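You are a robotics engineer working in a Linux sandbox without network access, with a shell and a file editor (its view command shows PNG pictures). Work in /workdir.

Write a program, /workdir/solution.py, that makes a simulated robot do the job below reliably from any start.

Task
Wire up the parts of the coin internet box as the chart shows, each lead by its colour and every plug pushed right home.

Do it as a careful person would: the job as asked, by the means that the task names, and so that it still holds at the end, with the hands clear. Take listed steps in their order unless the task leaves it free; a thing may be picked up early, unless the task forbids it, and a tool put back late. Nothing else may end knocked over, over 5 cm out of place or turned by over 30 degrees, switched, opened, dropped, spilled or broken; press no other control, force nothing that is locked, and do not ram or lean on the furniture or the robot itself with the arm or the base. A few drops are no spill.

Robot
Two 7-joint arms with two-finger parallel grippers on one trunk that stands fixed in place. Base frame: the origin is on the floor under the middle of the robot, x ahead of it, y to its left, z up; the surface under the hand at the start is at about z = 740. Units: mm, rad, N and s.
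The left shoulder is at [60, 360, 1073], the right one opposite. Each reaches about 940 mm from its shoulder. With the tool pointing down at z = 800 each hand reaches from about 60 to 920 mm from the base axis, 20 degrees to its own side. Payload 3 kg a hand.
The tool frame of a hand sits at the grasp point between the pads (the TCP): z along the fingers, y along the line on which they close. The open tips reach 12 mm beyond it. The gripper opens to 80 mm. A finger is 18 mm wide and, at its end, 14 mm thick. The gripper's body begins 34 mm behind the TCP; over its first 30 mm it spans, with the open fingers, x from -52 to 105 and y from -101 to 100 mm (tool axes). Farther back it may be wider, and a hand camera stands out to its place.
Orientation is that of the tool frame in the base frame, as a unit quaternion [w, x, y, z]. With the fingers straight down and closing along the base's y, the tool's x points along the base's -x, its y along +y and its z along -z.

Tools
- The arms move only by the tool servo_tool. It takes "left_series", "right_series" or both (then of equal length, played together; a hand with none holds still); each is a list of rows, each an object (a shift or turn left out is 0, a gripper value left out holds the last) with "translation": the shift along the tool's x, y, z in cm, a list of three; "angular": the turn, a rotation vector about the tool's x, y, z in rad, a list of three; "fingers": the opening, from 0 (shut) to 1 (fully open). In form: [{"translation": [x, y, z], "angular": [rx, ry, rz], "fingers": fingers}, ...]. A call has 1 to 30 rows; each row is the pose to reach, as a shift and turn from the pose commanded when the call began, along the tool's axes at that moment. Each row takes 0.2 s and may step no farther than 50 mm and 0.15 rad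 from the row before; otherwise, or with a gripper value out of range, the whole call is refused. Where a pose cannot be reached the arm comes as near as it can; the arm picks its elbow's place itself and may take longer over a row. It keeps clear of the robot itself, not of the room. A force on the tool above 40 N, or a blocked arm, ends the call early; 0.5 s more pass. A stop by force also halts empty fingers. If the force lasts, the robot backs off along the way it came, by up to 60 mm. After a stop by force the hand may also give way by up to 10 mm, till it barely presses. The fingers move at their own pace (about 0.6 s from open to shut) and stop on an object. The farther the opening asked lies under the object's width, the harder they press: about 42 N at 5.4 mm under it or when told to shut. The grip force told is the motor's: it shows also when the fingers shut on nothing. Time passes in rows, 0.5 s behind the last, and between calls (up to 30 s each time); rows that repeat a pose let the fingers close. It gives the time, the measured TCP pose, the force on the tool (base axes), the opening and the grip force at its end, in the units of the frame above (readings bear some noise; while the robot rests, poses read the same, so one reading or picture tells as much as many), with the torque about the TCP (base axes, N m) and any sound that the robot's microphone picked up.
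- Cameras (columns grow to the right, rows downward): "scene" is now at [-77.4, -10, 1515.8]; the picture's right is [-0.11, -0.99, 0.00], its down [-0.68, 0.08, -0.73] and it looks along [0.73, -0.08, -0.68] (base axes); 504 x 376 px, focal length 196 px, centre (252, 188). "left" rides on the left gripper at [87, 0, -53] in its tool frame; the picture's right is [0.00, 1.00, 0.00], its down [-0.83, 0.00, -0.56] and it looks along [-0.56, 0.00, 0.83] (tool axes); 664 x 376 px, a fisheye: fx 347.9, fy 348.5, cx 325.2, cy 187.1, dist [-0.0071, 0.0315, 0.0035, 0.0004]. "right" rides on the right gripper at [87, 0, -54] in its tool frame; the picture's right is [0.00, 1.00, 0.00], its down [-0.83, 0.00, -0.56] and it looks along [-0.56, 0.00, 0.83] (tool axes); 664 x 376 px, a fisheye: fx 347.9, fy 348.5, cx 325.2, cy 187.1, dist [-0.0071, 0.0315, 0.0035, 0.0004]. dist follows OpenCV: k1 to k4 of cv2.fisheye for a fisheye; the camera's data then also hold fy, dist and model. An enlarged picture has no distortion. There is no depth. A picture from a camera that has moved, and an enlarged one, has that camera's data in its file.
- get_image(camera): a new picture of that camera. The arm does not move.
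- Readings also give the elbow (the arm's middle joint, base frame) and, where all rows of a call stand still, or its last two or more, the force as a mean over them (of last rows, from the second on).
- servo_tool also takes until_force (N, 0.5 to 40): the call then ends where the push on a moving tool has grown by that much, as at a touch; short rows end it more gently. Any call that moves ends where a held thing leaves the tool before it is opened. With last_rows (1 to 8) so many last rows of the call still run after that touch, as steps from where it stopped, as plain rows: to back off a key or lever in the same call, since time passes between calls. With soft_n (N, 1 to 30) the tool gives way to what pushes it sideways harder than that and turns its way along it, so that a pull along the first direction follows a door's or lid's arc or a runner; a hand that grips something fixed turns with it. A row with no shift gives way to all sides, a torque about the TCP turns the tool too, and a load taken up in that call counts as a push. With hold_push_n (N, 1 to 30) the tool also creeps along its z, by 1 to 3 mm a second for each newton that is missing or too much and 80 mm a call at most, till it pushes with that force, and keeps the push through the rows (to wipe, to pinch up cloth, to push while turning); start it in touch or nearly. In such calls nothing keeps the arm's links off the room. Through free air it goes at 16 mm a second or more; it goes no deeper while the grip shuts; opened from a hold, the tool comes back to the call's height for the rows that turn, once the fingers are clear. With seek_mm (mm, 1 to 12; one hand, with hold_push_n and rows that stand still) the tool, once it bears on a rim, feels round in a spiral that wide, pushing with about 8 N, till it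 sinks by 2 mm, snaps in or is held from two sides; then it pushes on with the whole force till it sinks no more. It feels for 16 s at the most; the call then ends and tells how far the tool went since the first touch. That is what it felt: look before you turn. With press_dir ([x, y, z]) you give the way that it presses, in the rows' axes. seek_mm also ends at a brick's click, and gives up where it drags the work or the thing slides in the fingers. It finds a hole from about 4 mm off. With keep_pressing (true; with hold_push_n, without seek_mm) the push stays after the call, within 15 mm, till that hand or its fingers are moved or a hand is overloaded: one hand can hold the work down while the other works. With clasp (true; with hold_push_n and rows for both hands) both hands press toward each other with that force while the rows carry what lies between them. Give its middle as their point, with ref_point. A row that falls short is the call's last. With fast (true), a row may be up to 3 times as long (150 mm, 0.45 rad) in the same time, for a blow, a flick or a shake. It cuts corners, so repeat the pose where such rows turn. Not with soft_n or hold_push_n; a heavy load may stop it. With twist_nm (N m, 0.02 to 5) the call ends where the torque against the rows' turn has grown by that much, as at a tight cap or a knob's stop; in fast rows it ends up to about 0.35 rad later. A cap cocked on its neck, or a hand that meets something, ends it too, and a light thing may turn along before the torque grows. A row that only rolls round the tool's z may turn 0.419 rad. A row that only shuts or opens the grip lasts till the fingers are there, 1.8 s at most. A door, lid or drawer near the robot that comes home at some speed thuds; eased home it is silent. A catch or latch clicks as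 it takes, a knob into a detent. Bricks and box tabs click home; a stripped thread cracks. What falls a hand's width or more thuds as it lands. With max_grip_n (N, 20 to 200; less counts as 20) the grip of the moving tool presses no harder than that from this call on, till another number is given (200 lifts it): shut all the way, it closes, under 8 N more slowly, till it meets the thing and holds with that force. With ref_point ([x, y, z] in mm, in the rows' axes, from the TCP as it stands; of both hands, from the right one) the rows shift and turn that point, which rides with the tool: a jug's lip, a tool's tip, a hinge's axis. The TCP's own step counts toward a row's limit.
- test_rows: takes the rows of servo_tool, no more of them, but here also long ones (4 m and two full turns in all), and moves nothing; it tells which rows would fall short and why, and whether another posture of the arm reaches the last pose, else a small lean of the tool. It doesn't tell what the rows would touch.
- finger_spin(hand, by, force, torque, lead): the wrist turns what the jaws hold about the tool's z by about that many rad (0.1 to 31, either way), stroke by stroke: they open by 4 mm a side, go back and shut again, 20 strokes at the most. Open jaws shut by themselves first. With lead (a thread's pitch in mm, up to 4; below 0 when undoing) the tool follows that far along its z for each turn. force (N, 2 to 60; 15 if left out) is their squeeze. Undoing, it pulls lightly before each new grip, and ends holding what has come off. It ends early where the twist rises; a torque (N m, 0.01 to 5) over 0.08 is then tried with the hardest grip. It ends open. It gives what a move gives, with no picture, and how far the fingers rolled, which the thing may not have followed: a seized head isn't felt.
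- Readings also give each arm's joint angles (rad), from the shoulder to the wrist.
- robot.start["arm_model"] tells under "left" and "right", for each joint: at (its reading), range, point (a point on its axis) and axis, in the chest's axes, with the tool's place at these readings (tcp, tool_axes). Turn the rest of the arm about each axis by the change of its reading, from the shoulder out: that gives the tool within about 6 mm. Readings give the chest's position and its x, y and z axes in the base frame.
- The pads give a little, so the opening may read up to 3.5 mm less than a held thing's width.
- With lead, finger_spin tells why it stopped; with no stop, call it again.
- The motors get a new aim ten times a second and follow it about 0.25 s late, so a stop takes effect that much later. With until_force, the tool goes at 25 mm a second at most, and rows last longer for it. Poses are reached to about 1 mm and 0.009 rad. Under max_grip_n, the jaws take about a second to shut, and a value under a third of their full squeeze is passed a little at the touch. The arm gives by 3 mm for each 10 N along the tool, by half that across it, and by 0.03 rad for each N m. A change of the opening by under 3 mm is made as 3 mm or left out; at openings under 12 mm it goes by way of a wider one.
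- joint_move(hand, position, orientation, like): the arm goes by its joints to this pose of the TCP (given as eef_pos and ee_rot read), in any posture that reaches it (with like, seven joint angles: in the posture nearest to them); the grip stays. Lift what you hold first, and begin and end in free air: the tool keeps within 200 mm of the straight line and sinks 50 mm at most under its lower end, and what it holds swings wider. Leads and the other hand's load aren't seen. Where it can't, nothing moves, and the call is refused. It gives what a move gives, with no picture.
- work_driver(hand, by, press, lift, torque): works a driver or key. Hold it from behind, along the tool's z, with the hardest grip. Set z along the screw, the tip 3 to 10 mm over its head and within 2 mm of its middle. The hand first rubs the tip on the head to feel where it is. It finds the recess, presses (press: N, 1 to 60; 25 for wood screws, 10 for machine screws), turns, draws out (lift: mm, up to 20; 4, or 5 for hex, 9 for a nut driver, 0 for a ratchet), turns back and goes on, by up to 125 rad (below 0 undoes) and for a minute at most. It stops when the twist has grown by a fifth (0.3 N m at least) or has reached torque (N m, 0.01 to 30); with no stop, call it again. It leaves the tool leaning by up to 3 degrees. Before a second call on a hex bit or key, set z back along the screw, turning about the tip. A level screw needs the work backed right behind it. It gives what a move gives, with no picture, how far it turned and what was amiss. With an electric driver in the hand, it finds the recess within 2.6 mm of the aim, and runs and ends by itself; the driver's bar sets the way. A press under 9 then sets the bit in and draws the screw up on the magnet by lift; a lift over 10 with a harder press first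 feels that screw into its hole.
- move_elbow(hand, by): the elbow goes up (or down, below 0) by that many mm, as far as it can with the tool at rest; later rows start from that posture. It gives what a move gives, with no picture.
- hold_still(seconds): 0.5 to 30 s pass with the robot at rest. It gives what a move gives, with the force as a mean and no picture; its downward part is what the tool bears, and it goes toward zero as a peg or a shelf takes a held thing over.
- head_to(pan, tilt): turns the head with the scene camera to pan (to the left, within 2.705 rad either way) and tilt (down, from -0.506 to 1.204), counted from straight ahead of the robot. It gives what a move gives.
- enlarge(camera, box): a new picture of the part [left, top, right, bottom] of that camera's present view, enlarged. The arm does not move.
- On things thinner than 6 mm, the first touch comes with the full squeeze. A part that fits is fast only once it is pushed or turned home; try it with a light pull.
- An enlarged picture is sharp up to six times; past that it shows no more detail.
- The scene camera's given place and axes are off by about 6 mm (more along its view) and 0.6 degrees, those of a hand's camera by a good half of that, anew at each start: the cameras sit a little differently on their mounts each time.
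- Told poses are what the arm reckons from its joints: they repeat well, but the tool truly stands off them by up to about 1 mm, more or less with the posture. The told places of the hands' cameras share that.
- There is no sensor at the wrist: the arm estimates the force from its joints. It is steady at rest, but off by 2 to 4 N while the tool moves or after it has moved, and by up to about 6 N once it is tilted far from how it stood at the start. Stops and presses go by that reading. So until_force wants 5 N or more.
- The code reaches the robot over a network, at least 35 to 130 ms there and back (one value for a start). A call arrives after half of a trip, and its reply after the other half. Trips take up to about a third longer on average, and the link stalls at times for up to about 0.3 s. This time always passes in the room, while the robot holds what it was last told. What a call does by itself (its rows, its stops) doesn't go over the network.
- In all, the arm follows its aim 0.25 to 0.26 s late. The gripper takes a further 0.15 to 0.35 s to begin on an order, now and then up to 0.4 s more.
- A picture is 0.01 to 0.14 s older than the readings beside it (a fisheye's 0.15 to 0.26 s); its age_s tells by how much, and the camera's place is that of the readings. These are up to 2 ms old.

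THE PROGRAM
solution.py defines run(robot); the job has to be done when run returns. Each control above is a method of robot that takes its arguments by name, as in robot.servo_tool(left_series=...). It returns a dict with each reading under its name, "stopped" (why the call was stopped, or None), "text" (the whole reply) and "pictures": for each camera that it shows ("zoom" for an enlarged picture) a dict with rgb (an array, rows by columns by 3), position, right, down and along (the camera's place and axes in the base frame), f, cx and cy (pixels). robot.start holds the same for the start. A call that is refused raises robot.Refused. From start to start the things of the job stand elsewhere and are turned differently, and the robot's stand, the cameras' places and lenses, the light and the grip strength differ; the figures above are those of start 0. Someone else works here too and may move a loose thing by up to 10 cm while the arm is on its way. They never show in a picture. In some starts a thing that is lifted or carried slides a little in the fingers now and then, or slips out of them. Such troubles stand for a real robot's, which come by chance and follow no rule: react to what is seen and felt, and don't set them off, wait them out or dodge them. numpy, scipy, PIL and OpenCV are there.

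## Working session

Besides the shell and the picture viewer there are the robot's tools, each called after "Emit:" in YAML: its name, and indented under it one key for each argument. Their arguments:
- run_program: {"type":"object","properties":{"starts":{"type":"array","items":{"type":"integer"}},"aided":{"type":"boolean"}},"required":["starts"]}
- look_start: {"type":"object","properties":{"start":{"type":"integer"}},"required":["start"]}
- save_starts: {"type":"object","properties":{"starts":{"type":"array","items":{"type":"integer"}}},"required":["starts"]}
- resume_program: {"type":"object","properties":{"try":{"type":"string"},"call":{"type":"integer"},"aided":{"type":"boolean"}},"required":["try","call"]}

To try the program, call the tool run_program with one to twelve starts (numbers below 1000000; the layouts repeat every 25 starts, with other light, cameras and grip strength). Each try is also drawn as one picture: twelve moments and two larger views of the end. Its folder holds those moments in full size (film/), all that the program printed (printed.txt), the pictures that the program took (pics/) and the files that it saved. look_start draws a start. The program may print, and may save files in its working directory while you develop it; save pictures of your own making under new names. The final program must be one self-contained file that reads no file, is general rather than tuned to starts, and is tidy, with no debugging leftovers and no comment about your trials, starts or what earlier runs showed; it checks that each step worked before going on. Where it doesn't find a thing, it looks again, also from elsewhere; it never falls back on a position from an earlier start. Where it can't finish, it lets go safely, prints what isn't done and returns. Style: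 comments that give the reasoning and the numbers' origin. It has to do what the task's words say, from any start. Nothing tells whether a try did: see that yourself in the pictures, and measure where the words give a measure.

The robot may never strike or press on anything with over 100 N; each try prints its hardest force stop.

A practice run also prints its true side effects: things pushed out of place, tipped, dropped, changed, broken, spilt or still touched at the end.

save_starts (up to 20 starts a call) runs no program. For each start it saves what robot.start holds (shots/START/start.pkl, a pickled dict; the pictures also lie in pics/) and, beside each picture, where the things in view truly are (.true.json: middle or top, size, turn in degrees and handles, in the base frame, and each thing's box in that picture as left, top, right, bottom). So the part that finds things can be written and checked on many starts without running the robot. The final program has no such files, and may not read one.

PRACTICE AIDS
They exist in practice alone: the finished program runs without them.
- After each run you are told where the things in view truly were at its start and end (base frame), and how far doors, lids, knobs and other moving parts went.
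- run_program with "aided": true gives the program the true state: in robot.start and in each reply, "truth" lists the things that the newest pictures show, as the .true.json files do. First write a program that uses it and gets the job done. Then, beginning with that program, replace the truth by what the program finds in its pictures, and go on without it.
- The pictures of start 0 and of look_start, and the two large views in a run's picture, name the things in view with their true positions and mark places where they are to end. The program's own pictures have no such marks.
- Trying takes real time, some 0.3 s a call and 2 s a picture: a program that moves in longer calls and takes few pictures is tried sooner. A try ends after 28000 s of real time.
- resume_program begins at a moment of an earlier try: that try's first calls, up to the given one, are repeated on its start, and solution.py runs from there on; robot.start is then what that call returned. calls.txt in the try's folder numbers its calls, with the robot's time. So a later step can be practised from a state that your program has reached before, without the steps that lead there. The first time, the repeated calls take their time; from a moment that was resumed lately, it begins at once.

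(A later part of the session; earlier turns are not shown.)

```bash
cd /workdir && ls && wc -l src/*.py && cat build.sh
```

```text
build.sh
dev
pics
runs
shots
solution.py
src
src_v1
src_v2
src_v3
start0
   195 src/1_things.py
   327 src/2_vision.py
   298 src/3_arms.py
   225 src/4_table.py
   145 src/5_ahead.py
   427 src/6_plan.py
   269 src/7_work.py
    65 src/9_dev.py
  1951 total
#!/bin/bash
# build.sh dev | final
cd /workdir
if [ "$1" = final ]; then cat src/[1-8]_*.py > solution.py; else cat src/[1-9]_*.py > solution.py; fi
python3 -c "import ast;ast.parse(open('solution.py').read())" && wc -l solution.py
```

```bash
cd /workdir && cat src/1_things.py src/2_vision.py
```

```text
"""Wires up the coin internet box as its chart shows.

The hands first calibrate their cameras and measure where the board stands.
Then one loop runs until every plug is home: look the table over, pick the
easiest next step, do it, and check it.  A step is one of
  - fetch: carry a plug that lies too near the boxes, or in the way, into the open,
  - roll: turn a flat plug that lies on its side back onto its face,
  - tug: draw a plug that can't be gripped into the open by its cable,
  - haul: lift a plug that hangs over the table's edge back by its cable,
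  - plug in: grip a plug by its sides, line it up by sight and push it home,
  - press: push home a plug that has come loose in its socket.
Nothing is carried over from step to step but which sockets are filled, so a
lead that is moved or dropped is simply found again by the next look.

Lengths are in mm and angles in degrees.  Places are in the board's frame: the
origin lies on the table under the middle of the timer's face, x points into
the boxes, y to the left and z up.  A hand's pose is [x, y, z, yaw, pitch].
"""
import contextlib
import functools
import itertools
from collections import Counter, namedtuple

import cv2
import numpy as np
from scipy.optimize import least_squares
from scipy.spatial.transform import Rotation

# ---------------------------------------------------------------- the things
# Sizes of the kit are measured from pictures with calibrated hand cameras.

TABLE_Z = 740.0  # the task's figure; the sockets' measured height refines it

# width and height of the body; length, width and height of the metal tip;
# outer size of the socket's hole (one figure: round)
Kind = namedtuple("Kind", "width height tip tip_width tip_height hole")
RJ45 = Kind(15, 13, 13, 11.7, 8.0, (12.9, 9.2))
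USB = Kind(17, 12, 9, 12.0, 4.5, (13.2, 5.7))
BARREL = Kind(12, 12, 10, 5.5, 5.5, (6.7,))
PIN = Kind(12, 12, 14, 3.0, 3.0, (4.7,))
HALF_BODY = 14.0  # every plug's body is 28 long ...
RELIEF = 10.0  # ... with a cone of this length leading to the cable
CABLE = 4.0  # the cables' diameter

# The chart: which colour goes to which socket.  Each lead's sockets are listed
# from left to right.  The grey lead's other end is fixed in the coin slot.
Socket = namedtuple("Socket", "name colour kind y")
SOCKETS = (
    Socket("ANTENNA LAN", "blue", RJ45, 180),
    Socket("TIMER COIN", "grey", PIN, 78),
    Socket("TIMER ANT", "blue", RJ45, 26),
    Socket("TIMER NET", "yellow", RJ45, -26),
    Socket("TIMER 5V", "white", BARREL, -78),
    Socket("POWER UNIT 5V", "white", USB, -182),
    Socket("POWER UNIT 12V", "red", BARREL, -238),
    Socket("MODEM 12V", "red", BARREL, -355),
    Socket("MODEM LAN", "yellow", RJ45, -415),
)
SOCKET_Z = 43.0
HOME_X = -HALF_BODY - 0.3  # middle of a plug's body that sits flush with the face
CABLE_LENGTH = {"grey": 290, "blue": 290, "yellow": 550, "white": 270, "red": 270}
LOOP_DEPTH = {"grey": 80, "blue": 142, "yellow": 195, "white": 145, "red": 140}  # with both ends in
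GREY_OUTLET = np.array([0.0, 285.0, 24.0])

TIMER_WIDTH = 220.0
BOARD_X, BOARD_Z = -6.0, 9.0  # the front edge and the top of the board
# Fixed obstacles as (low corner, high corner).
FIXTURES = (
    ((-900, -1500, -100), (900, 1500, 0)),  # table
    ((BOARD_X, -490, 0), (200, 350, BOARD_Z)),  # board
    ((-9, 252, 0), (200, 318, 132)),  # coin slot, with room for its button
    ((0, 142, 0), (200, 218, 168)),  # antenna
    ((0, -111, 0), (200, 111, 92)),  # timer
    ((0, -275, 0), (200, -145, 92)),  # power unit
    ((0, -461, 0), (200, -309, 92)),  # modem
    ((170, -900, 0), (900, 900, 400)),  # the chart, somewhere behind
)

# ----------------------------------------------------------------- the hands
# In tool axes.  Figures from the task, and from pictures of the other hand.

HANDS = ("left", "right")
SIDE = {"left": 1, "right": -1}
SHOULDER = np.array([60.0, 360.0, 1073.0])  # the left one, in the base frame
FULL_OPENING = 80.0
FINGERS_DOWN = np.diag([-1.0, 1.0, -1.0])
CAMERA_PLACE = np.array([87.0, 0.0, -53.5])
CAMERA_AXES = np.array([[0, 1, 0], [-0.8267, 0, -0.5627], [-0.5627, 0, 0.8267]])
# The corner at the tip of an open finger where white backing meets black pad.
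FINGER_MARK = np.array([9.1, 49.2, 9.9])
PAD_EDGE = np.array([9.0, 0.0, 12.0])  # the pads' lowest edge when the hand leans


class Setback(Exception):
    """A step didn't go as planned; the main loop looks again and goes on."""


class OnItsSide(Setback):
    """A flat plug measures as thin as if it lay on its side."""


# ------------------------------------------------------------------ geometry


def turn(yaw, pitch=0.0):
    """Axes turned by yaw about the vertical, with their x raised by pitch."""
    cy, sy = np.cos(np.radians(yaw)), np.sin(np.radians(yaw))
    cp, sp = np.cos(np.radians(pitch)), np.sin(np.radians(pitch))
    return np.array([[cy * cp, -sy, -cy * sp], [sy * cp, cy, -sy * sp], [sp, 0, cp]])


def tool_axes(pose):
    """At yaw 0 the jaws close along y, and pitch leans the fingers forward."""
    return turn(pose[3], pose[4]) @ FINGERS_DOWN


def pose_with(point, place, yaw, pitch):
    """The pose that brings a point of the tool to a place."""
    axes = turn(yaw, pitch) @ FINGERS_DOWN
    return np.r_[np.asarray(place, float) - axes @ point, yaw, pitch]


def shifted(pose, x=0.0, y=0.0, z=0.0):
    return pose + np.array([x, y, z, 0, 0])


def wrapped(angle, middle=0.0):
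    """The same direction, within half a turn of middle."""
    return (angle - middle + 180) % 360 - 180 + middle


def wrist_yaw(hand, yaw):
    """That yaw, counted within the wrist's range."""
    return wrapped(yaw, -58 * SIDE[hand])


def box_skin(low, high, spacing):
    """Points all over the surface of a box."""
    ticks = [np.linspace(a, b, int(np.ceil((b - a) / spacing)) + 1) for a, b in zip(low, high)]
    grid = np.stack(np.meshgrid(*ticks), -1).reshape(-1, 3)
    return grid[(np.isclose(grid, low) | np.isclose(grid, high)).any(1)]


FINGER_SKIN = np.vstack([
    box_skin((-9, 0, -7), (9, 14.5, 12), 3),
    box_skin((-10, 5, -16), (10, 20, -7), 5),
    box_skin((-10.5, 0, -34), (10.5, 26.5, -16), 6),
])
BODY_SKIN = np.vstack([
    box_skin((-22, -101, -64), (22, 101, -34), 8),
    box_skin((-32, -101, -100), (32, 101, -64), 12),
    box_skin((-52, -17, -80), (-24, 17, -44.5), 6),  # the black box opposite the camera
    box_skin((22, -13, -90), (85, 13, -62), 10),  # the camera's bracket
    box_skin((-13, -13.5, -24), (13, 13.5, 0), 4) @ CAMERA_AXES + (87.5, 0, -54.7),  # the camera
    box_skin((-46, -46, -260), (46, 46, -100), 16),  # the wrist
])


def hand_points(pose, opening):
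    """The skin of a hand at that pose."""
    finger = FINGER_SKIN + (0, opening / 2, 0)
    return np.vstack([finger, finger * (1, -1, 1), BODY_SKIN]) @ tool_axes(pose).T + pose[:3]


def gap_to_box(points, low, high):
    """How far the nearest point stays out of a box (below 0: is inside it)."""
    return np.maximum(np.subtract(low, points), points - high).max(1).min()


class Plug:
    """A plug of some colour and kind: the middle of its body, and where it points."""

    def __init__(self, colour, kind, place, heading, match=0.0):
        self.colour, self.kind, self.match = colour, kind, match
        self.place, self.heading = np.array(place, float), heading
        self.light = 0.0  # its brightness, as a log ratio to the wood
        self.covered = 0.0  # the share of it that lies under other leads

    def gap_to(self, points):
        """How far the points stay from the body, the tip and the cable's cone."""
        kind = self.kind
        local = (points - self.place) @ turn(self.heading)
        body = np.array([HALF_BODY, kind.width / 2, kind.height / 2])
        tip = np.array([HALF_BODY + kind.tip, kind.tip_width / 2, kind.tip_height / 2])
        cone = np.array([HALF_BODY + RELIEF, 3.0, 3.0])
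        return min(gap_to_box(local, -body, body),
                   gap_to_box(local, -tip * (0, 1, 1), tip),
                   gap_to_box(local, -cone, cone * (0, 1, 1)))


def seated(socket, gap=0.0):
    """The plug as it sits in that socket."""
    return Plug(socket.colour, socket.kind, (HOME_X - gap, socket.y, SOCKET_Z), 0.0)


# -------------------------------------------------------------------- vision


def camera_pose(place, axes, mount):
    """Eye and axes (rows: right, down, along) of the camera on a tool.

    mount is how the camera sits off its drawing: a shift and a turn in its own axes.
    """
    drawn = CAMERA_AXES @ axes.T
    eye = place + axes @ CAMERA_PLACE + mount[:3] @ drawn
    return eye, Rotation.from_rotvec(mount[3:], degrees=True).as_matrix() @ drawn


class View:
    """An enlarged (so undistorted) picture, with its camera's eye and axes."""

    def __init__(self, picture, eye, axes):
        self.picture, self.eye, self.axes = picture, eye, axes

    def in_camera(self, points):
        return (points - self.eye) @ self.axes.T

    def pixels(self, points):
        rays, lens = self.in_camera(points), self.picture
        return rays[..., :2] / np.maximum(rays[..., 2:], 1) * lens["f"] + (lens["cx"], lens["cy"])


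class Sheet:
    """A view redrawn to scale on a plane, step mm to the pixel.

    The plane runs through centre; columns grow along across and rows along up.
    """

    def __init__(self, view, centre, across, up, size, step):
        self.view, self.eye, self.step = view, view.eye, step
        self.basis = np.array([across, up], float)
        self.normal = np.cross(across, up)
        half = np.round(np.array(size) / 2 / step).astype(int)
        self.origin = centre - half * step @ self.basis
        grid = np.stack(np.meshgrid(np.arange(2 * half[0] + 1), np.arange(2 * half[1] + 1)), -1)
        self.points = self.origin + grid * step @ self.basis
        source = view.pixels(self.points).astype(np.float32)
        rgb = np.asarray(view.picture["rgb"], np.float32)
        self.seen = ((source >= 0) & (source <= np.array(rgb.shape[1::-1]) - 1)).all(-1)
        self.rgb = cv2.remap(rgb, source, None, cv2.INTER_LINEAR, borderMode=cv2.BORDER_REPLICATE)

    def pixels(self, points):
        """Where points on or off the plane show in this sheet."""
        rays = points - self.eye
        reach = (self.origin - self.eye) @ self.normal / (rays @ self.normal)
        return (self.eye + rays * reach[..., None] - self.origin) @ self.basis.T / self.step

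    def best_place(self, image, pattern):
        """The point where a pattern of weights (odd-sized) answers most, and its answer."""
        answers = cv2.matchTemplate(image.astype(np.float32), pattern.astype(np.float32), cv2.TM_CCORR)
        _, answer, _, (column, row) = cv2.minMaxLoc(answers)
        point = row + pattern.shape[0] // 2, column + pattern.shape[1] // 2
        return self.points[point], answer if self.seen[point] else 0.0


def find_finger_mark(view, side):
    """The direction, in camera axes, of one finger's mark (view in tool axes), or None."""
    # The window allows for a camera that sits 10 mm off.
    sheet = Sheet(view, FINGER_MARK * (1, side, 1), (0, side, 0), (0, 0, 1), (32, 42), 0.1)
    along, out = np.mgrid[-100:101, -45:46] * 0.1
    backing = (out > 0) & (out < 4) & (along < 0)
    pad = (out < 0) & (out > -4) & (along < 0)
    beyond = (out > 0) & (out < 4) & (along > 0) & (along < 4)
    pattern = 2 * backing / backing.sum() - pad / pad.sum() - beyond / beyond.sum()
    point, answer = sheet.best_place(np.log(sheet.rgb.min(2) + 15), pattern)
    # White against black and wood answers with about 2.
    return view.in_camera(point) if answer > 1.2 else None


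def find_timer(view):
    """The foot of the timer's face as (x, y, yaw) in the view's frame, or None.

    The timer is the one big teal thing.  Drawn on the level of the board, the near
    edge of its patch is the foot of its face, but for two blurred pixels (4.5 mm).
    """
    centre = np.array([view.eye[0] + 270, view.eye[1], BOARD_Z])
    sheet = Sheet(view, centre, (0, 1, 0), (1, 0, 0), (1000, 500), 2.0)
    red, green, blue = np.moveaxis(sheet.rgb, 2, 0)
    teal = (blue > 1.3 * red + 3) & (blue > 0.95 * green) & sheet.seen
    teal = cv2.morphologyEx(teal.astype(np.uint8), cv2.MORPH_OPEN, np.ones((3, 3)))  # rubs out the blue cable
    count, patches, stats, _ = cv2.connectedComponentsWithStats(teal)
    if count < 2:
        return None
    patch = patches == 1 + np.argmax(stats[1:, cv2.CC_STAT_AREA])
    columns = np.flatnonzero(patch.any(0))
    edge = sheet.points[patch.argmax(0)[columns], columns, :2]
    best = edge[:0]
    for a, b in zip(edge[::4], edge[40::4]):  # the longest straight stretch of that edge
        on_line = edge[np.abs((edge - a) @ ((b - a)[::-1] * (1, -1))) < 3 * np.linalg.norm(b - a)]
        best = max(best, on_line, key=len)
    if len(best) < 60 or abs(np.ptp(best[:, 1]) - TIMER_WIDTH) > 20:
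        return None
    slope, offset = np.polyfit(best[:, 1], best[:, 0], 1)
    y = (best[0, 1] + best[-1, 1]) / 2
    return slope * y + offset - 4.5, y, -np.degrees(np.arctan(slope))


def find_socket(view, socket, within):
    """The middle of a socket's hole, up to within mm from where it should be, or None."""
    size = np.array([16, 12]) + 2 * np.array(within)
    sheet = Sheet(view, np.array([0, socket.y, SOCKET_Z]), (0, 1, 0), (0, 0, 1), size, 0.1)
    up, across = np.abs(np.mgrid[-60:61, -80:81] * 0.1)
    hole = np.array(socket.kind.hole) / 2
    out = np.hypot(across, up) - hole[0] if len(hole) == 1 else np.maximum(across - hole[0], up - hole[1])
    # Every hole is dark inside a thin bright rim, whatever the colour of its box.
    rim, inside = (out > 0) & (out < 0.7), (out < -0.1) & (out > -1.5)
    point, answer = sheet.best_place(np.log(sheet.rgb.mean(2) + 12), rim / rim.sum() - inside / inside.sum())
    return point if answer > 0.5 and sheet.seen.mean() > 0.9 else None


def find_rear_edge(view, plug):
    """How much higher than thought the back of a held plug is, going by its bottom edge."""
    kind = plug.kind
    edge = plug.place - (HALF_BODY - 0.3, 0, kind.height / 2 - 0.8)
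    sheet = Sheet(view, edge + (0, 0, 3), (0, 1, 0), (0, 0, 1), (kind.width - 2.6, 20), 0.1)
    # A strip down each side, clear of the cone; the cable hangs over one of them at most.
    strips = np.stack([sheet.rgb[:, :14].mean(1), sheet.rgb[:, -14:].mean(1)]) + 2
    light = np.linalg.norm(strips, axis=2, keepdims=True)
    colour = np.concatenate([strips / light / 0.18, np.log(light) / 1.2], 2)
    off = colour - np.median(colour[:, 140:170], 1, keepdims=True)  # 7 to 10 up is always the back
    own = np.exp(-(off ** 2).sum(2)).mean(0)
    step = np.convolve(own, np.r_[np.ones(12), -np.ones(12)], "valid")
    return sheet.points[step[:135].argmax() + 12, 0, 2] - edge[2]


def find_front_edge(view, plug, socket, rear):
    """How much higher than thought the front of a held plug is, going by its top edge.

    The edge shows between the pads against the bare face of the box, under the socket.
    If the plug's back hides it, the plug was picked up with its nose on the table.
    """
    edge = plug.place + (HALF_BODY - 0.5, 0, plug.kind.height / 2)
    sheet = Sheet(view, edge, (0, 1, 0), (0, 0, 1), (5, 16), 0.1)
    colour = np.log(sheet.rgb.mean(1) + 10)
    change, rises = np.linalg.norm(colour[6:] - colour[:-6], axis=1), sheet.points[3:-3, 0, 2] - edge[2]

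    def seen_at(point):
        return sheet.origin[2] + sheet.pixels(point)[1] * sheet.step - edge[2]

    back = seen_at(plug.place + (0.5 - HALF_BODY, 0, plug.kind.height / 2 + rear))
    rim = seen_at(np.array([0, socket.y, SOCKET_Z - socket.kind.hole[-1] / 2 - 1.8]))
    change[(rises < max(back + 1, min(rear, 0) - 1.5)) | (rises > min(rim, rear + 2.2))] = 0
    return rises[change.argmax()] if change.max() > 0.2 else min(rear, max(back - 3, 0))


class Colours:
    """What each pixel of a sheet on the table's level shows.

    Colours are taken as log ratios to the wood around them, which takes out
    the light, the shadows and the camera's colour cast.  The thresholds lie
    about halfway between the wood and each lead.  share[name] runs from 0 to 1;
    "pale" stands for white and grey alike.
    """

    def __init__(self, sheet, edge):
        self.sheet = sheet
        x = sheet.points[..., 0]
        self.table = sheet.seen & (x < BOARD_X - 2) & (x > edge + 2)
        wood = np.where(self.table[..., None], sheet.rgb, np.median(sheet.rgb[self.table], 0))
        coarse = cv2.resize(wood, None, fx=sheet.step / 3, fy=sheet.step / 3, interpolation=cv2.INTER_AREA)
        wood = cv2.resize(cv2.medianBlur(coarse.astype(np.uint8), 27), x.shape[::-1]).astype(np.float32)
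        ratio = np.log(cv2.GaussianBlur(sheet.rgb, (0, 0), 0.7) + 8) - np.log(wood + 8)
        self.light = ratio.mean(2)
        reddish, yellowish = ratio[..., 0] - ratio[..., 1], ratio[..., 1] - ratio[..., 2]
        self.cool = -0.62 * reddish - 0.78 * yellowish

        def over(value, threshold):
            return np.clip((value - threshold) / 0.16 + 0.5, 0, 1)

        self.valid = sheet.seen & (x < 2)  # farther on, the boxes hide the table
        blue = over(self.cool - 0.5 * self.light, 0.55)
        self.neutral = over(self.cool, 0.2) * (1 - blue) * (x > edge + 2)  # the floor is neutral too
        self.share = {
            "blue": blue * self.valid,
            "red": over(reddish - 0.3 * yellowish, 0.3) * self.valid,
            "yellow": over(yellowish - reddish + 0.3 * self.light, 0.28) * (self.light > -0.35) * self.valid,
            "pale": self.neutral * over(self.light, -0.35) * self.valid,
        }
        self.filled = np.clip(sum(self.share.values()), 0, 1)

    def hide(self, plug):
        """Takes a plug that is already in its socket out of the picture."""
        parts = [part * 1.15 for part in plug_shape(plug.kind)]
        covered = silhouette(self.sheet, parts, plug.place, turn(plug.heading), self.valid.shape) > 0
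        self.valid &= ~covered
        for share in (self.filled, *self.share.values()):
            share[covered] = 0


def tint(colour):
    return "pale" if colour in ("white", "grey") else colour


def plug_shape(kind):
    """Corners of a plug's tip, its body (with rounded edges), its cone and the start of its cable."""
    signs = np.array(list(itertools.product((-1, 1), repeat=3)))
    half = np.array([HALF_BODY, kind.width / 2, kind.height / 2])
    body = np.vstack([signs * (half - 0.9 * (1 - axis)) for axis in np.eye(3)])
    tip = signs * (kind.tip / 2, kind.tip_width / 2, kind.tip_height / 2) + (HALF_BODY + kind.tip / 2, 0, 0)
    ring = np.array([(0, np.cos(a), np.sin(a)) for a in np.arange(8) * np.pi / 4])
    cone = np.vstack([4 * ring - (HALF_BODY, 0, 0), 2.5 * ring - (HALF_BODY + RELIEF, 0, 0)])
    stub = np.vstack([CABLE / 2 * ring - (HALF_BODY + RELIEF + length, 0, 0) for length in (0, 8)])
    return tip, body, cone, stub


def silhouette(sheet, parts, place, axes, shape, corner=(0, 0)):
    """A plug drawn into a window of a sheet: 1 for its tip, 2 for the rest."""
    drawing = np.zeros(shape, np.uint8)
    for part, value in zip(parts, (1, 2, 2, 2)):
        outline = (sheet.pixels(part @ axes.T + place) - corner) * 16
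        cv2.fillConvexPoly(drawing, cv2.convexHull(outline.astype(np.int32)), value, shift=4)
    return drawing


def climb(score, start, steps, rounds):
    """The nearest top of score, by steps along each axis that halve every round."""
    best, top = np.array(start, float), score(start)
    for moves in (np.diag(steps) / 2 ** n for n in range(rounds)):
        for _ in range(12):
            before = top
            for move in (*moves, *-moves):
                value = score(best + move)
                if value > top:
                    best, top = best + move, value
            if top == before:
                break
    return best, top


def fit_plug(colours, colour, kind, place, headings):
    """The plug near place whose silhouette covers the most of its colour and the least wood.

    Its match is 1 for a perfect cover.  Other leads count neither way, so a
    cable that lies across the plug doesn't pull the fit aside.
    """
    sheet, parts = colours.sheet, plug_shape(kind)
    middle, reach = sheet.pixels(np.array(place, float)).astype(int), int(45 / sheet.step)
    corner, far = np.maximum(middle - reach, 0), middle + reach
    window = np.s_[corner[1]:far[1], corner[0]:far[0]]
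    own, filled, valid = colours.share[tint(colour)][window], colours.filled[window], colours.valid[window]
    for_body = (own - (1 - filled)) * valid
    # A tip is metal: pale or dark, but never a lead's colour.
    metal = np.maximum(colours.neutral[window], np.clip(-colours.light[window] * 3 - 1, 0, 1) * (1 - filled))
    for_tip = 1.5 * (metal - 0.5) * valid

    def draw(pose, parts=parts[:3], shape=own.shape, corner=corner):
        return silhouette(sheet, parts, (pose[0], pose[1], place[2]), turn(pose[2]), shape, corner)

    def score(pose, parts=parts[:3]):
        drawing = draw(pose, parts)
        return for_body[drawing == 2].sum() + for_tip[drawing == 1].sum()

    first = max(([*place[:2], heading] for heading in headings), key=score)
    starts = [first] if len(headings) == 1 else [first, np.add(first, (0, 0, 180))]
    # The cable bends, so it only helps to tell the plug's back from its front.
    pose, top = max((climb(score, start, (2, 2, 8), 4) for start in starts), key=lambda found: score(found[0], parts))
    body = draw(pose) == 2
    whole = (draw(pose, shape=(2 * reach, 2 * reach), corner=middle - reach) == 2).sum()  # also what the sheet cuts off
    plug = Plug(colour, kind, (pose[0], pose[1], place[2]), wrapped(pose[2]), top / whole)
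    if body.any():
        plug.light = np.percentile(colours.light[window][body], 65)
        plug.covered = (filled - own)[body].mean()
    return plug


def find_gap(view, socket):
    """How far before the box's face the top of a plug in that socket ends."""
    kind = socket.kind
    sheet = Sheet(view, np.array([-7.0, socket.y, SOCKET_Z + kind.height / 2]), (0, 1, 0), (1, 0, 0),
                  (kind.width - 4, 26), 0.25)
    colour = np.log(sheet.rgb.mean(1) + 10)
    off = np.linalg.norm(colour - np.median(colour[:16], 0), axis=1)
    return -sheet.points[np.argmax(off > min(0.5 * off.max(), 0.8)), 0, 0] - 1.2  # its edges are rounded


def find_in_socket(colours, socket):
    """How far a plug stands out of that socket, or None if there is none."""
    sheet, parts = colours.sheet, plug_shape(socket.kind)[:3]
    worth = (colours.share[tint(socket.colour)] - (1 - colours.filled)) * colours.valid
    fits = []
    for gap, aside in itertools.product(np.arange(-2, socket.kind.tip, 0.5), (-1.5, 0, 1.5)):
        body = silhouette(sheet, parts, seated(socket, gap).place + (0, aside, 0), np.eye(3), worth.shape) == 2
        fits.append((worth[body].sum(), (body & colours.valid).sum(), gap))
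    score, area, gap = max(fits)
    # The outline's back is blurred by the cone, and the front may be crossed by a cable.
    return min(gap, find_gap(sheet.view, socket)) if score > 0.4 * area else None


def find_plugs(colours, sockets):
    """Every likely plug in one sheet, of the colours and kinds that those sockets take."""
    found, step = [], colours.sheet.step
    for colour, kind in {(socket.colour, socket.kind) for socket in sockets}:
        # A body fills a 10 mm square, which a cable or two can't; 20 mm centre it.
        share = colours.share[tint(colour)].astype(np.float32)
        thick = cv2.blur(share, (int(10 / step),) * 2) > 0.68
        mass = cv2.GaussianBlur(share, (0, 0), 6 / step) * thick
        tops = thick & (mass == cv2.dilate(mass, np.ones((int(16 / step),) * 2)))
        for point in colours.sheet.points[tops][np.argsort(-mass[tops])][:6]:
            found.append(fit_plug(colours, colour, kind, (*point[:2], kind.height / 2), range(0, 360, 15)))
    return found


def sort_out(found, sockets):
    """The best set of plugs for those sockets, with no two in one place."""
    def worth(plug):
        # White is about 0.75 lighter than the wood (log ratio) and grey 0.55.
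        lean = {"white": 1, "grey": -1}.get(plug.colour, 0)
        return plug.match + lean * np.clip(plug.light - 0.64, -0.1, 0.1)

    def distinct(plugs):
        return all(np.linalg.norm(a.place - b.place) > 11 for a, b in itertools.combinations(plugs, 2))

    plugs = []
    for shade in {tint(socket.colour) for socket in sockets}:
        choices = [[None] + [plug for plug in found if (plug.colour, plug.kind) == (socket.colour, socket.kind)
                             and plug.match > 0.5]
                   for socket in sockets if tint(socket.colour) == shade]
        sets = ([plug for plug in choice if plug] for choice in itertools.product(*choices))
        plugs += max(filter(distinct, sets), key=lambda chosen: sum(map(worth, chosen)))
    return plugs
```

```bash
cd /workdir && cat src/3_arms.py
```

```text
# -------------------------------------------------------------------- motion

TOUCH = 7.0  # N; the force reading wanders by up to 4 N in a move
SNAG = 12.0  # N; and by 6 N as the wrist turns, while a free cable drags with 2 N at most
UNKNOWN_ROOM = (((-900, -1500, -100), (1500, 1500, 200)),)  # before the board is found, stay high


class Arms:
    """Both arms and their cameras, addressed in the board's frame."""

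    def __init__(self, robot):
        self.robot, self.reading = robot, robot.start
        self.origin, self.yaw = np.array([0.0, 0.0, TABLE_Z]), 0.0  # the frame, seen from the base
        self.fixtures = UNKNOWN_ROOM
        self.seated, self.tried = set(), set()  # sockets that have latched, and that a plug was pushed at
        self.latches = Counter()  # how often each has latched
        self.mount = {hand: np.zeros(6) for hand in HANDS}
        # Rows count from the commanded pose, which no reading gives, so it is tracked here.
        self.aim = {hand: self.measured(hand) for hand in HANDS}

    def measured(self, hand):
        """Place and axes of the tool in the base frame."""
        w, x, y, z = self.reading[f"{hand}_ee_rot"]
        return np.array(self.reading[f"{hand}_eef_pos"], float), Rotation.from_quat([x, y, z, w]).as_matrix()

    def from_base(self, place, axes):
        return (place - self.origin) @ turn(self.yaw), turn(self.yaw).T @ axes

    def to_base(self, pose):
        return self.origin + turn(self.yaw) @ pose[:3], turn(self.yaw) @ tool_axes(pose)

    def tool(self, hand):
        return self.from_base(*self.measured(hand))

    def pose(self, hand):
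        """The commanded pose, with its yaw counted the way that the wrist has turned."""
        place, axes = self.from_base(*self.aim[hand])
        yaw = wrist_yaw(hand, np.degrees(np.arctan2(-axes[0, 1], axes[1, 1])))
        return np.r_[place, yaw, np.degrees(np.arctan2(axes[:, 2] @ turn(yaw)[:, 0], -axes[2, 2]))]

    def opening(self, hand):
        return float(self.reading[f"{hand}_opening"])

    def shoulder(self, hand):
        return self.from_base(SHOULDER * (1, SIDE[hand], 1), np.eye(3))[0]

    def clearance(self, pose, opening, plugs=(), but=None):
        """The hand's least gap to the fixtures, those plugs, and the seated plugs but one."""
        points = hand_points(pose, opening)
        low, high = points.min(0) - 60, points.max(0) + 60
        gaps = [gap_to_box(points, a, b) for a, b in self.fixtures if (high > a).all() and (low < b).all()]
        points = points[points[:, 2] < 100]
        if len(points):
            plugs = [*plugs, *(seated(socket) for socket in self.seated if socket != but)]
            gaps += [plug.gap_to(points) for plug in plugs if (high > plug.place).all() and (low < plug.place).all()]
        return min(gaps, default=60)

    def strain(self, hand, pose):
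        """0 for an easy pose, about 1 at the end of the arm's range, infinite beyond it."""
        # From the arm model: the wrist's centre is 207 behind the tool and 88 off its
        # axis, and at most 719 from the shoulder; joint 7 ends 119 and -209 degrees round.
        fingers = tool_axes(pose)[:, 2]
        arm = pose[:3] - 207 * fingers - self.shoulder(hand)
        stretch = np.hypot(arm @ fingers, np.linalg.norm(np.cross(arm, fingers)) - 88)
        twist = SIDE[hand] * (pose[3] - np.degrees(np.arctan2(arm[1], arm[0])))
        strains = np.maximum([(stretch - 670) / 46, (twist - 92) / 23, (-185 - twist) / 20], 0)
        return strains.sum() if strains.max() < 1 and SIDE[hand] * pose[3] < 118 else np.inf

    def rows(self, hand, poses, opening=None):
        place, axes = self.aim[hand]
        rows = []
        for target, target_axes in map(self.to_base, poses):
            rows.append({"translation": ((target - place) @ axes / 10).tolist(),
                         "angular": Rotation.from_matrix(axes.T @ target_axes).as_rotvec().tolist()})
            if opening is not None:
                rows[-1]["fingers"] = float(np.clip(opening / FULL_OPENING, 0, 1))
        return rows

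    def can_follow(self, hand, poses):
        """Asks the robot whether the arm, as it stands, gets through those poses."""
        stops = [self.pose(hand)]
        for pose in poses:  # turns are split so that they go the intended way round
            stops += list(np.linspace(stops[-1], pose, 2 + int(abs(pose[3] - stops[-1][3]) / 60)))[1:]
        try:
            reply = self.robot.test_rows(**{f"{hand}_series": self.rows(hand, stops[1:])})
        except self.robot.Refused:
            return False
        return "fall short" not in reply["text"]

    def servo(self, series, opening=None, **options):
        """One call of the servo, a row for each pose.  Returns why it stopped, or None."""
        rows = {f"{hand}_series": self.rows(hand, poses, opening) for hand, poses in series.items()}
        self.reading = self.robot.servo_tool(**rows, **options)
        stopped = self.reading["stopped"]
        for hand, poses in series.items():
            self.aim[hand] = self.measured(hand) if stopped or "seek_mm" in options else self.to_base(poses[-1])
        return stopped

    def paced(self, hand, waypoints, opening, but):
        """Rows through the waypoints: quick in the open and slow near things.

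        A row is 0.2 s.  It is no longer than the gap to the nearest thing, down to
        5 mm, a speed at which even a head-on hit stays far under 100 N.
        """
        pose, poses = self.pose(hand), []
        gap = self.clearance(pose, opening, but=but)
        least = min(gap - 0.5, 0)  # a hand that starts in touch may still back out
        for target in waypoints:
            while np.abs(target - pose).max() > 1e-6:
                shift, swing = np.linalg.norm((target - pose)[:3]), np.radians(np.linalg.norm((target - pose)[3:]))
                allowed = np.clip(1.2 * gap, 5, 70)
                parts = max(1, shift / 45, swing / 0.14, (shift + 120 * swing) / allowed)
                pose = pose + (target - pose) / (parts if parts > 1.01 else 1)
                gap = self.clearance(pose, opening, but=but)
                if gap < least:
                    raise Setback(f"the {hand} hand's way is not clear")
                poses.append(pose)
        return poses or [pose]

    def move(self, paths, opening=None, rest=False, but=None, **options):
        """Takes hands through their waypoints together.  rest: stand still for a picture."""
        series = {hand: self.paced(hand, path, max(self.opening(hand), opening or 0), but)
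                  for hand, path in paths.items()}
        count = max(map(len, series.values())) + 3 * rest
        series = {hand: poses + poses[-1:] * (count - len(poses)) for hand, poses in series.items()}
        for first in range(0, count, 30):
            stopped = self.servo({hand: poses[first:first + 30] for hand, poses in series.items()}, opening, **options)
            if stopped:
                raise Setback(stopped)
            if not all([self.arrived(hand) for hand in series]):
                raise Setback("an arm fell short")

    def arrived(self, hand):
        """Whether a free move arrived.  The readings also correct the tracked aim."""
        (place, axes), (aim, aim_axes) = self.measured(hand), self.aim[hand]
        twist = Rotation.from_matrix(aim_axes.T @ axes).as_rotvec()
        near = np.linalg.norm(place - aim) < 6 and np.linalg.norm(twist) < 0.06
        trust = 0.25 if near else 1.0
        self.aim[hand] = aim + trust * (place - aim), aim_axes @ Rotation.from_rotvec(trust * twist).as_matrix()
        return near

    def feel(self, hand, target, force, stride):
        """Goes straight to target until the force has grown by that much; returns whether it has.

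        A stop takes more than a row to act, and the arm pushes back with 3.3 N a mm,
        so the force overshoots by about 4 N for each mm of stride.
        """
        pose = self.pose(hand)
        count = int(np.clip(np.ceil(np.linalg.norm((target - pose)[:3]) / stride), 1, 30))
        return bool(self.servo({hand: list(np.linspace(pose, target, count + 1)[1:])}, until_force=force))

    def grip(self, hand, opening, force=200):
        """Works the fingers alone and returns the opening that they end at."""
        for _ in range(3):  # a pad that rides up on something stops the call, and the hand gives way
            self.reading = self.robot.servo_tool(**{f"{hand}_series": [{"fingers": float(opening / FULL_OPENING)}]},
                                                 max_grip_n=force)
            if not self.reading["stopped"]:
                break
            self.aim[hand] = self.measured(hand)
        return self.opening(hand)

    def joints(self, hand):
        return np.array(self.reading[f"{hand}_joint angles"])

    def take_posture(self, hand, pose, like):
        """Goes by the joints to a pose high in the air, in the posture nearest to like."""
        place, axes = self.to_base(pose)
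        x, y, z, w = Rotation.from_matrix(axes).as_quat()
        self.reading = self.robot.joint_move(hand=hand, position=place.tolist(), orientation=[w, x, y, z],
                                             like=like.tolist())
        self.aim[hand] = self.measured(hand)

    def picture(self, hand, ray, span):
        """An enlargement round the end of ray (camera axes), span mm to each side of it."""
        lens = self.robot.start["pictures"][hand]
        height, width = lens["rgb"].shape[:2]
        sideways = np.hypot(*ray[:2]) + 1e-9
        middle = (lens["cx"], lens["cy"]) + lens["f"] * np.arctan2(sideways, ray[2]) * ray[:2] / sideways
        half = max(lens["f"] * span / np.linalg.norm(ray), width / 12)  # sharp up to six times
        half = np.minimum(half, (width / 2, height / 2))
        middle = np.clip(middle, half, (width, height) - half)
        box = [int(round(value)) for value in (*(middle - half), *(middle + half))]
        return self.robot.enlarge(camera=hand, box=box)["pictures"]["zoom"]

    def look(self, hand, target, span):
        eye, axes = camera_pose(*self.tool(hand), self.mount[hand])
        return View(self.picture(hand, axes @ (np.asarray(target, float) - eye), span), eye, axes)


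def camera_at(place, pitch):
    return pose_with(CAMERA_PLACE, place, 0.0, pitch)


def camera_facing(target, distance, pitch, above=0.0):
    """The pose that shows target that many degrees above the picture's middle."""
    ray = np.cos(np.radians(above)) * CAMERA_AXES[2] - np.sin(np.radians(above)) * CAMERA_AXES[1]
    return pose_with(CAMERA_PLACE + distance * ray, target, 0.0, pitch)


# --------------------------------------------------------------- calibration

# A sighting: a hand, its tool's pose in the base frame, a known point on the
# board, and the ray to it in the camera.  A finger mark has no pose: it rides along.
Sighting = namedtuple("Sighting", "hand tool point ray")


def adjust(arms, sightings):
    """Fits both camera mounts and the board's frame to the sightings; returns their misses."""
    start = np.r_[arms.origin, arms.yaw]

    def misses(guess):
        frame, result = turn(guess[15]), []
        for hand, tool, point, ray in sightings:
            eye, axes = camera_pose(*(tool or (np.zeros(3), np.eye(3))), guess[:12].reshape(2, 6)[HANDS.index(hand)])
            seen = axes @ ((guess[12:15] + frame @ point if tool else point) - eye)
            result.append(seen[:2] - ray[:2] / ray[2] * seen[2])
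        return np.array(result)

    def errors(guess):
        # The arm's own error, some 0.4 mm, is in a socket's sighting but not in a finger's.
        spread = np.array([[0.4 if sighting.tool else 0.1] for sighting in sightings])
        mounts = guess[:12] / np.tile([3, 3, 5, 0.3, 0.3, 0.3], 2)
        board = (guess[12:] - (*start[:2], TABLE_Z, start[3])) / (30, 30, 0.7, 3)
        return np.r_[(misses(guess) / spread).ravel(), mounts, board]

    fit = least_squares(errors, np.r_[arms.mount["left"], arms.mount["right"], start], loss="soft_l1").x
    arms.mount = {"left": fit[:6], "right": fit[6:12]}
    arms.origin, arms.yaw = fit[12:15], fit[15]
    return np.linalg.norm(misses(fit), axis=1)


def sight_fingers(arms):
    """Each camera's view of its own fingertips, which tells where it sits on the hand."""
    sightings = {}
    for x in (540, 500, 580):  # the table makes the background; another spot if a lead spoils it
        arms.move({hand: [camera_at((x, 230 * SIDE[hand], 440), -35)] for hand in HANDS}, FULL_OPENING, rest=True)
        for hand, side in itertools.product(HANDS, (1, -1)):
            if (hand, side) not in sightings:
                mark = FINGER_MARK * (1, side, 1) + (0, side * (arms.opening(hand) - FULL_OPENING) / 2, 0)
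                picture = arms.picture(hand, CAMERA_AXES @ (mark - (0, 0, 4) - CAMERA_PLACE), 21)
                ray = find_finger_mark(View(picture, CAMERA_PLACE, CAMERA_AXES), side)
                if ray is not None:
                    sightings[hand, side] = Sighting(hand, None, mark, ray)
        if len(sightings) == 4:
            break
    return list(sightings.values())


def locate_timer(arms):
    """Puts the frame roughly at the timer, looking from ever more places till it shows."""
    for x, left, right in ((560, 250, -100), (560, 100, -250), (480, 400, -400), (620, 170, -170)):
        places = {"left": (x, left, 440), "right": (x, right, 440)}
        arms.move({hand: [camera_at(places[hand], 0)] for hand in HANDS}, rest=True)
        for hand in sorted(HANDS, key=lambda hand: abs(places[hand][1])):
            found = find_timer(arms.look(hand, np.add(places[hand], (270, 0, -400)), 450))
            if found:
                arms.origin, arms.yaw = np.array([found[0], found[1], TABLE_Z]), found[2]
                arms.fixtures = FIXTURES
                return
    raise Setback("the timer was not found")


def sight_sockets(arms, shots, within):
    """The sockets in those pictures that show within some mm of where the present fit puts them."""
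    for hand, tool, picture in shots:
        view = View(picture, *camera_pose(*arms.from_base(*tool), arms.mount[hand]))
        for socket in SOCKETS:
            point = find_socket(view, socket, within)
            if point is not None:
                yield Sighting(hand, tool, np.array([0, socket.y, SOCKET_Z]), view.in_camera(point))


def calibrate(arms):
    """Finds the board and calibrates the cameras on its nine sockets."""
    fingers, shots = sight_fingers(arms), []
    if fingers:
        adjust(arms, fingers)
    locate_timer(arms)
    rough = arms.origin, arms.yaw, arms.mount
    # Near and far views together fix the cameras' tilt; the last two rounds are spares.
    rounds = ((50, -290, 380, 10), (130, -385, 240, 15), (90, -210, 260, 10), (120, -330, 330, 5), (60, -260, 300, 15))
    for number, (left, right, distance, pitch) in enumerate(rounds):
        targets = {"left": (0, left, SOCKET_Z), "right": (0, right, SOCKET_Z)}
        arms.move({hand: [camera_facing(targets[hand], distance, pitch)] for hand in HANDS}, rest=True)
        shots += [(hand, arms.measured(hand), arms.look(hand, targets[hand], 115).picture) for hand in HANDS]
        if number < 2:
            continue
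        # The labels start 12 mm over a socket's middle.  Should one be taken for a
        # socket, the many true sightings outvote it, and the next search is narrower.
        for within in ((16, 10), (7, 7), (4, 4)):
            sightings = list(sight_sockets(arms, shots, within))
            misses = adjust(arms, sightings + fingers) if sightings else []
        good = [sighting.hand for sighting, miss in zip(sightings, misses) if miss < 1.2]
        if min(map(good.count, HANDS)) >= 6:
            return
        arms.origin, arms.yaw, arms.mount = rough
    raise Setback("the sockets could not be measured")
```

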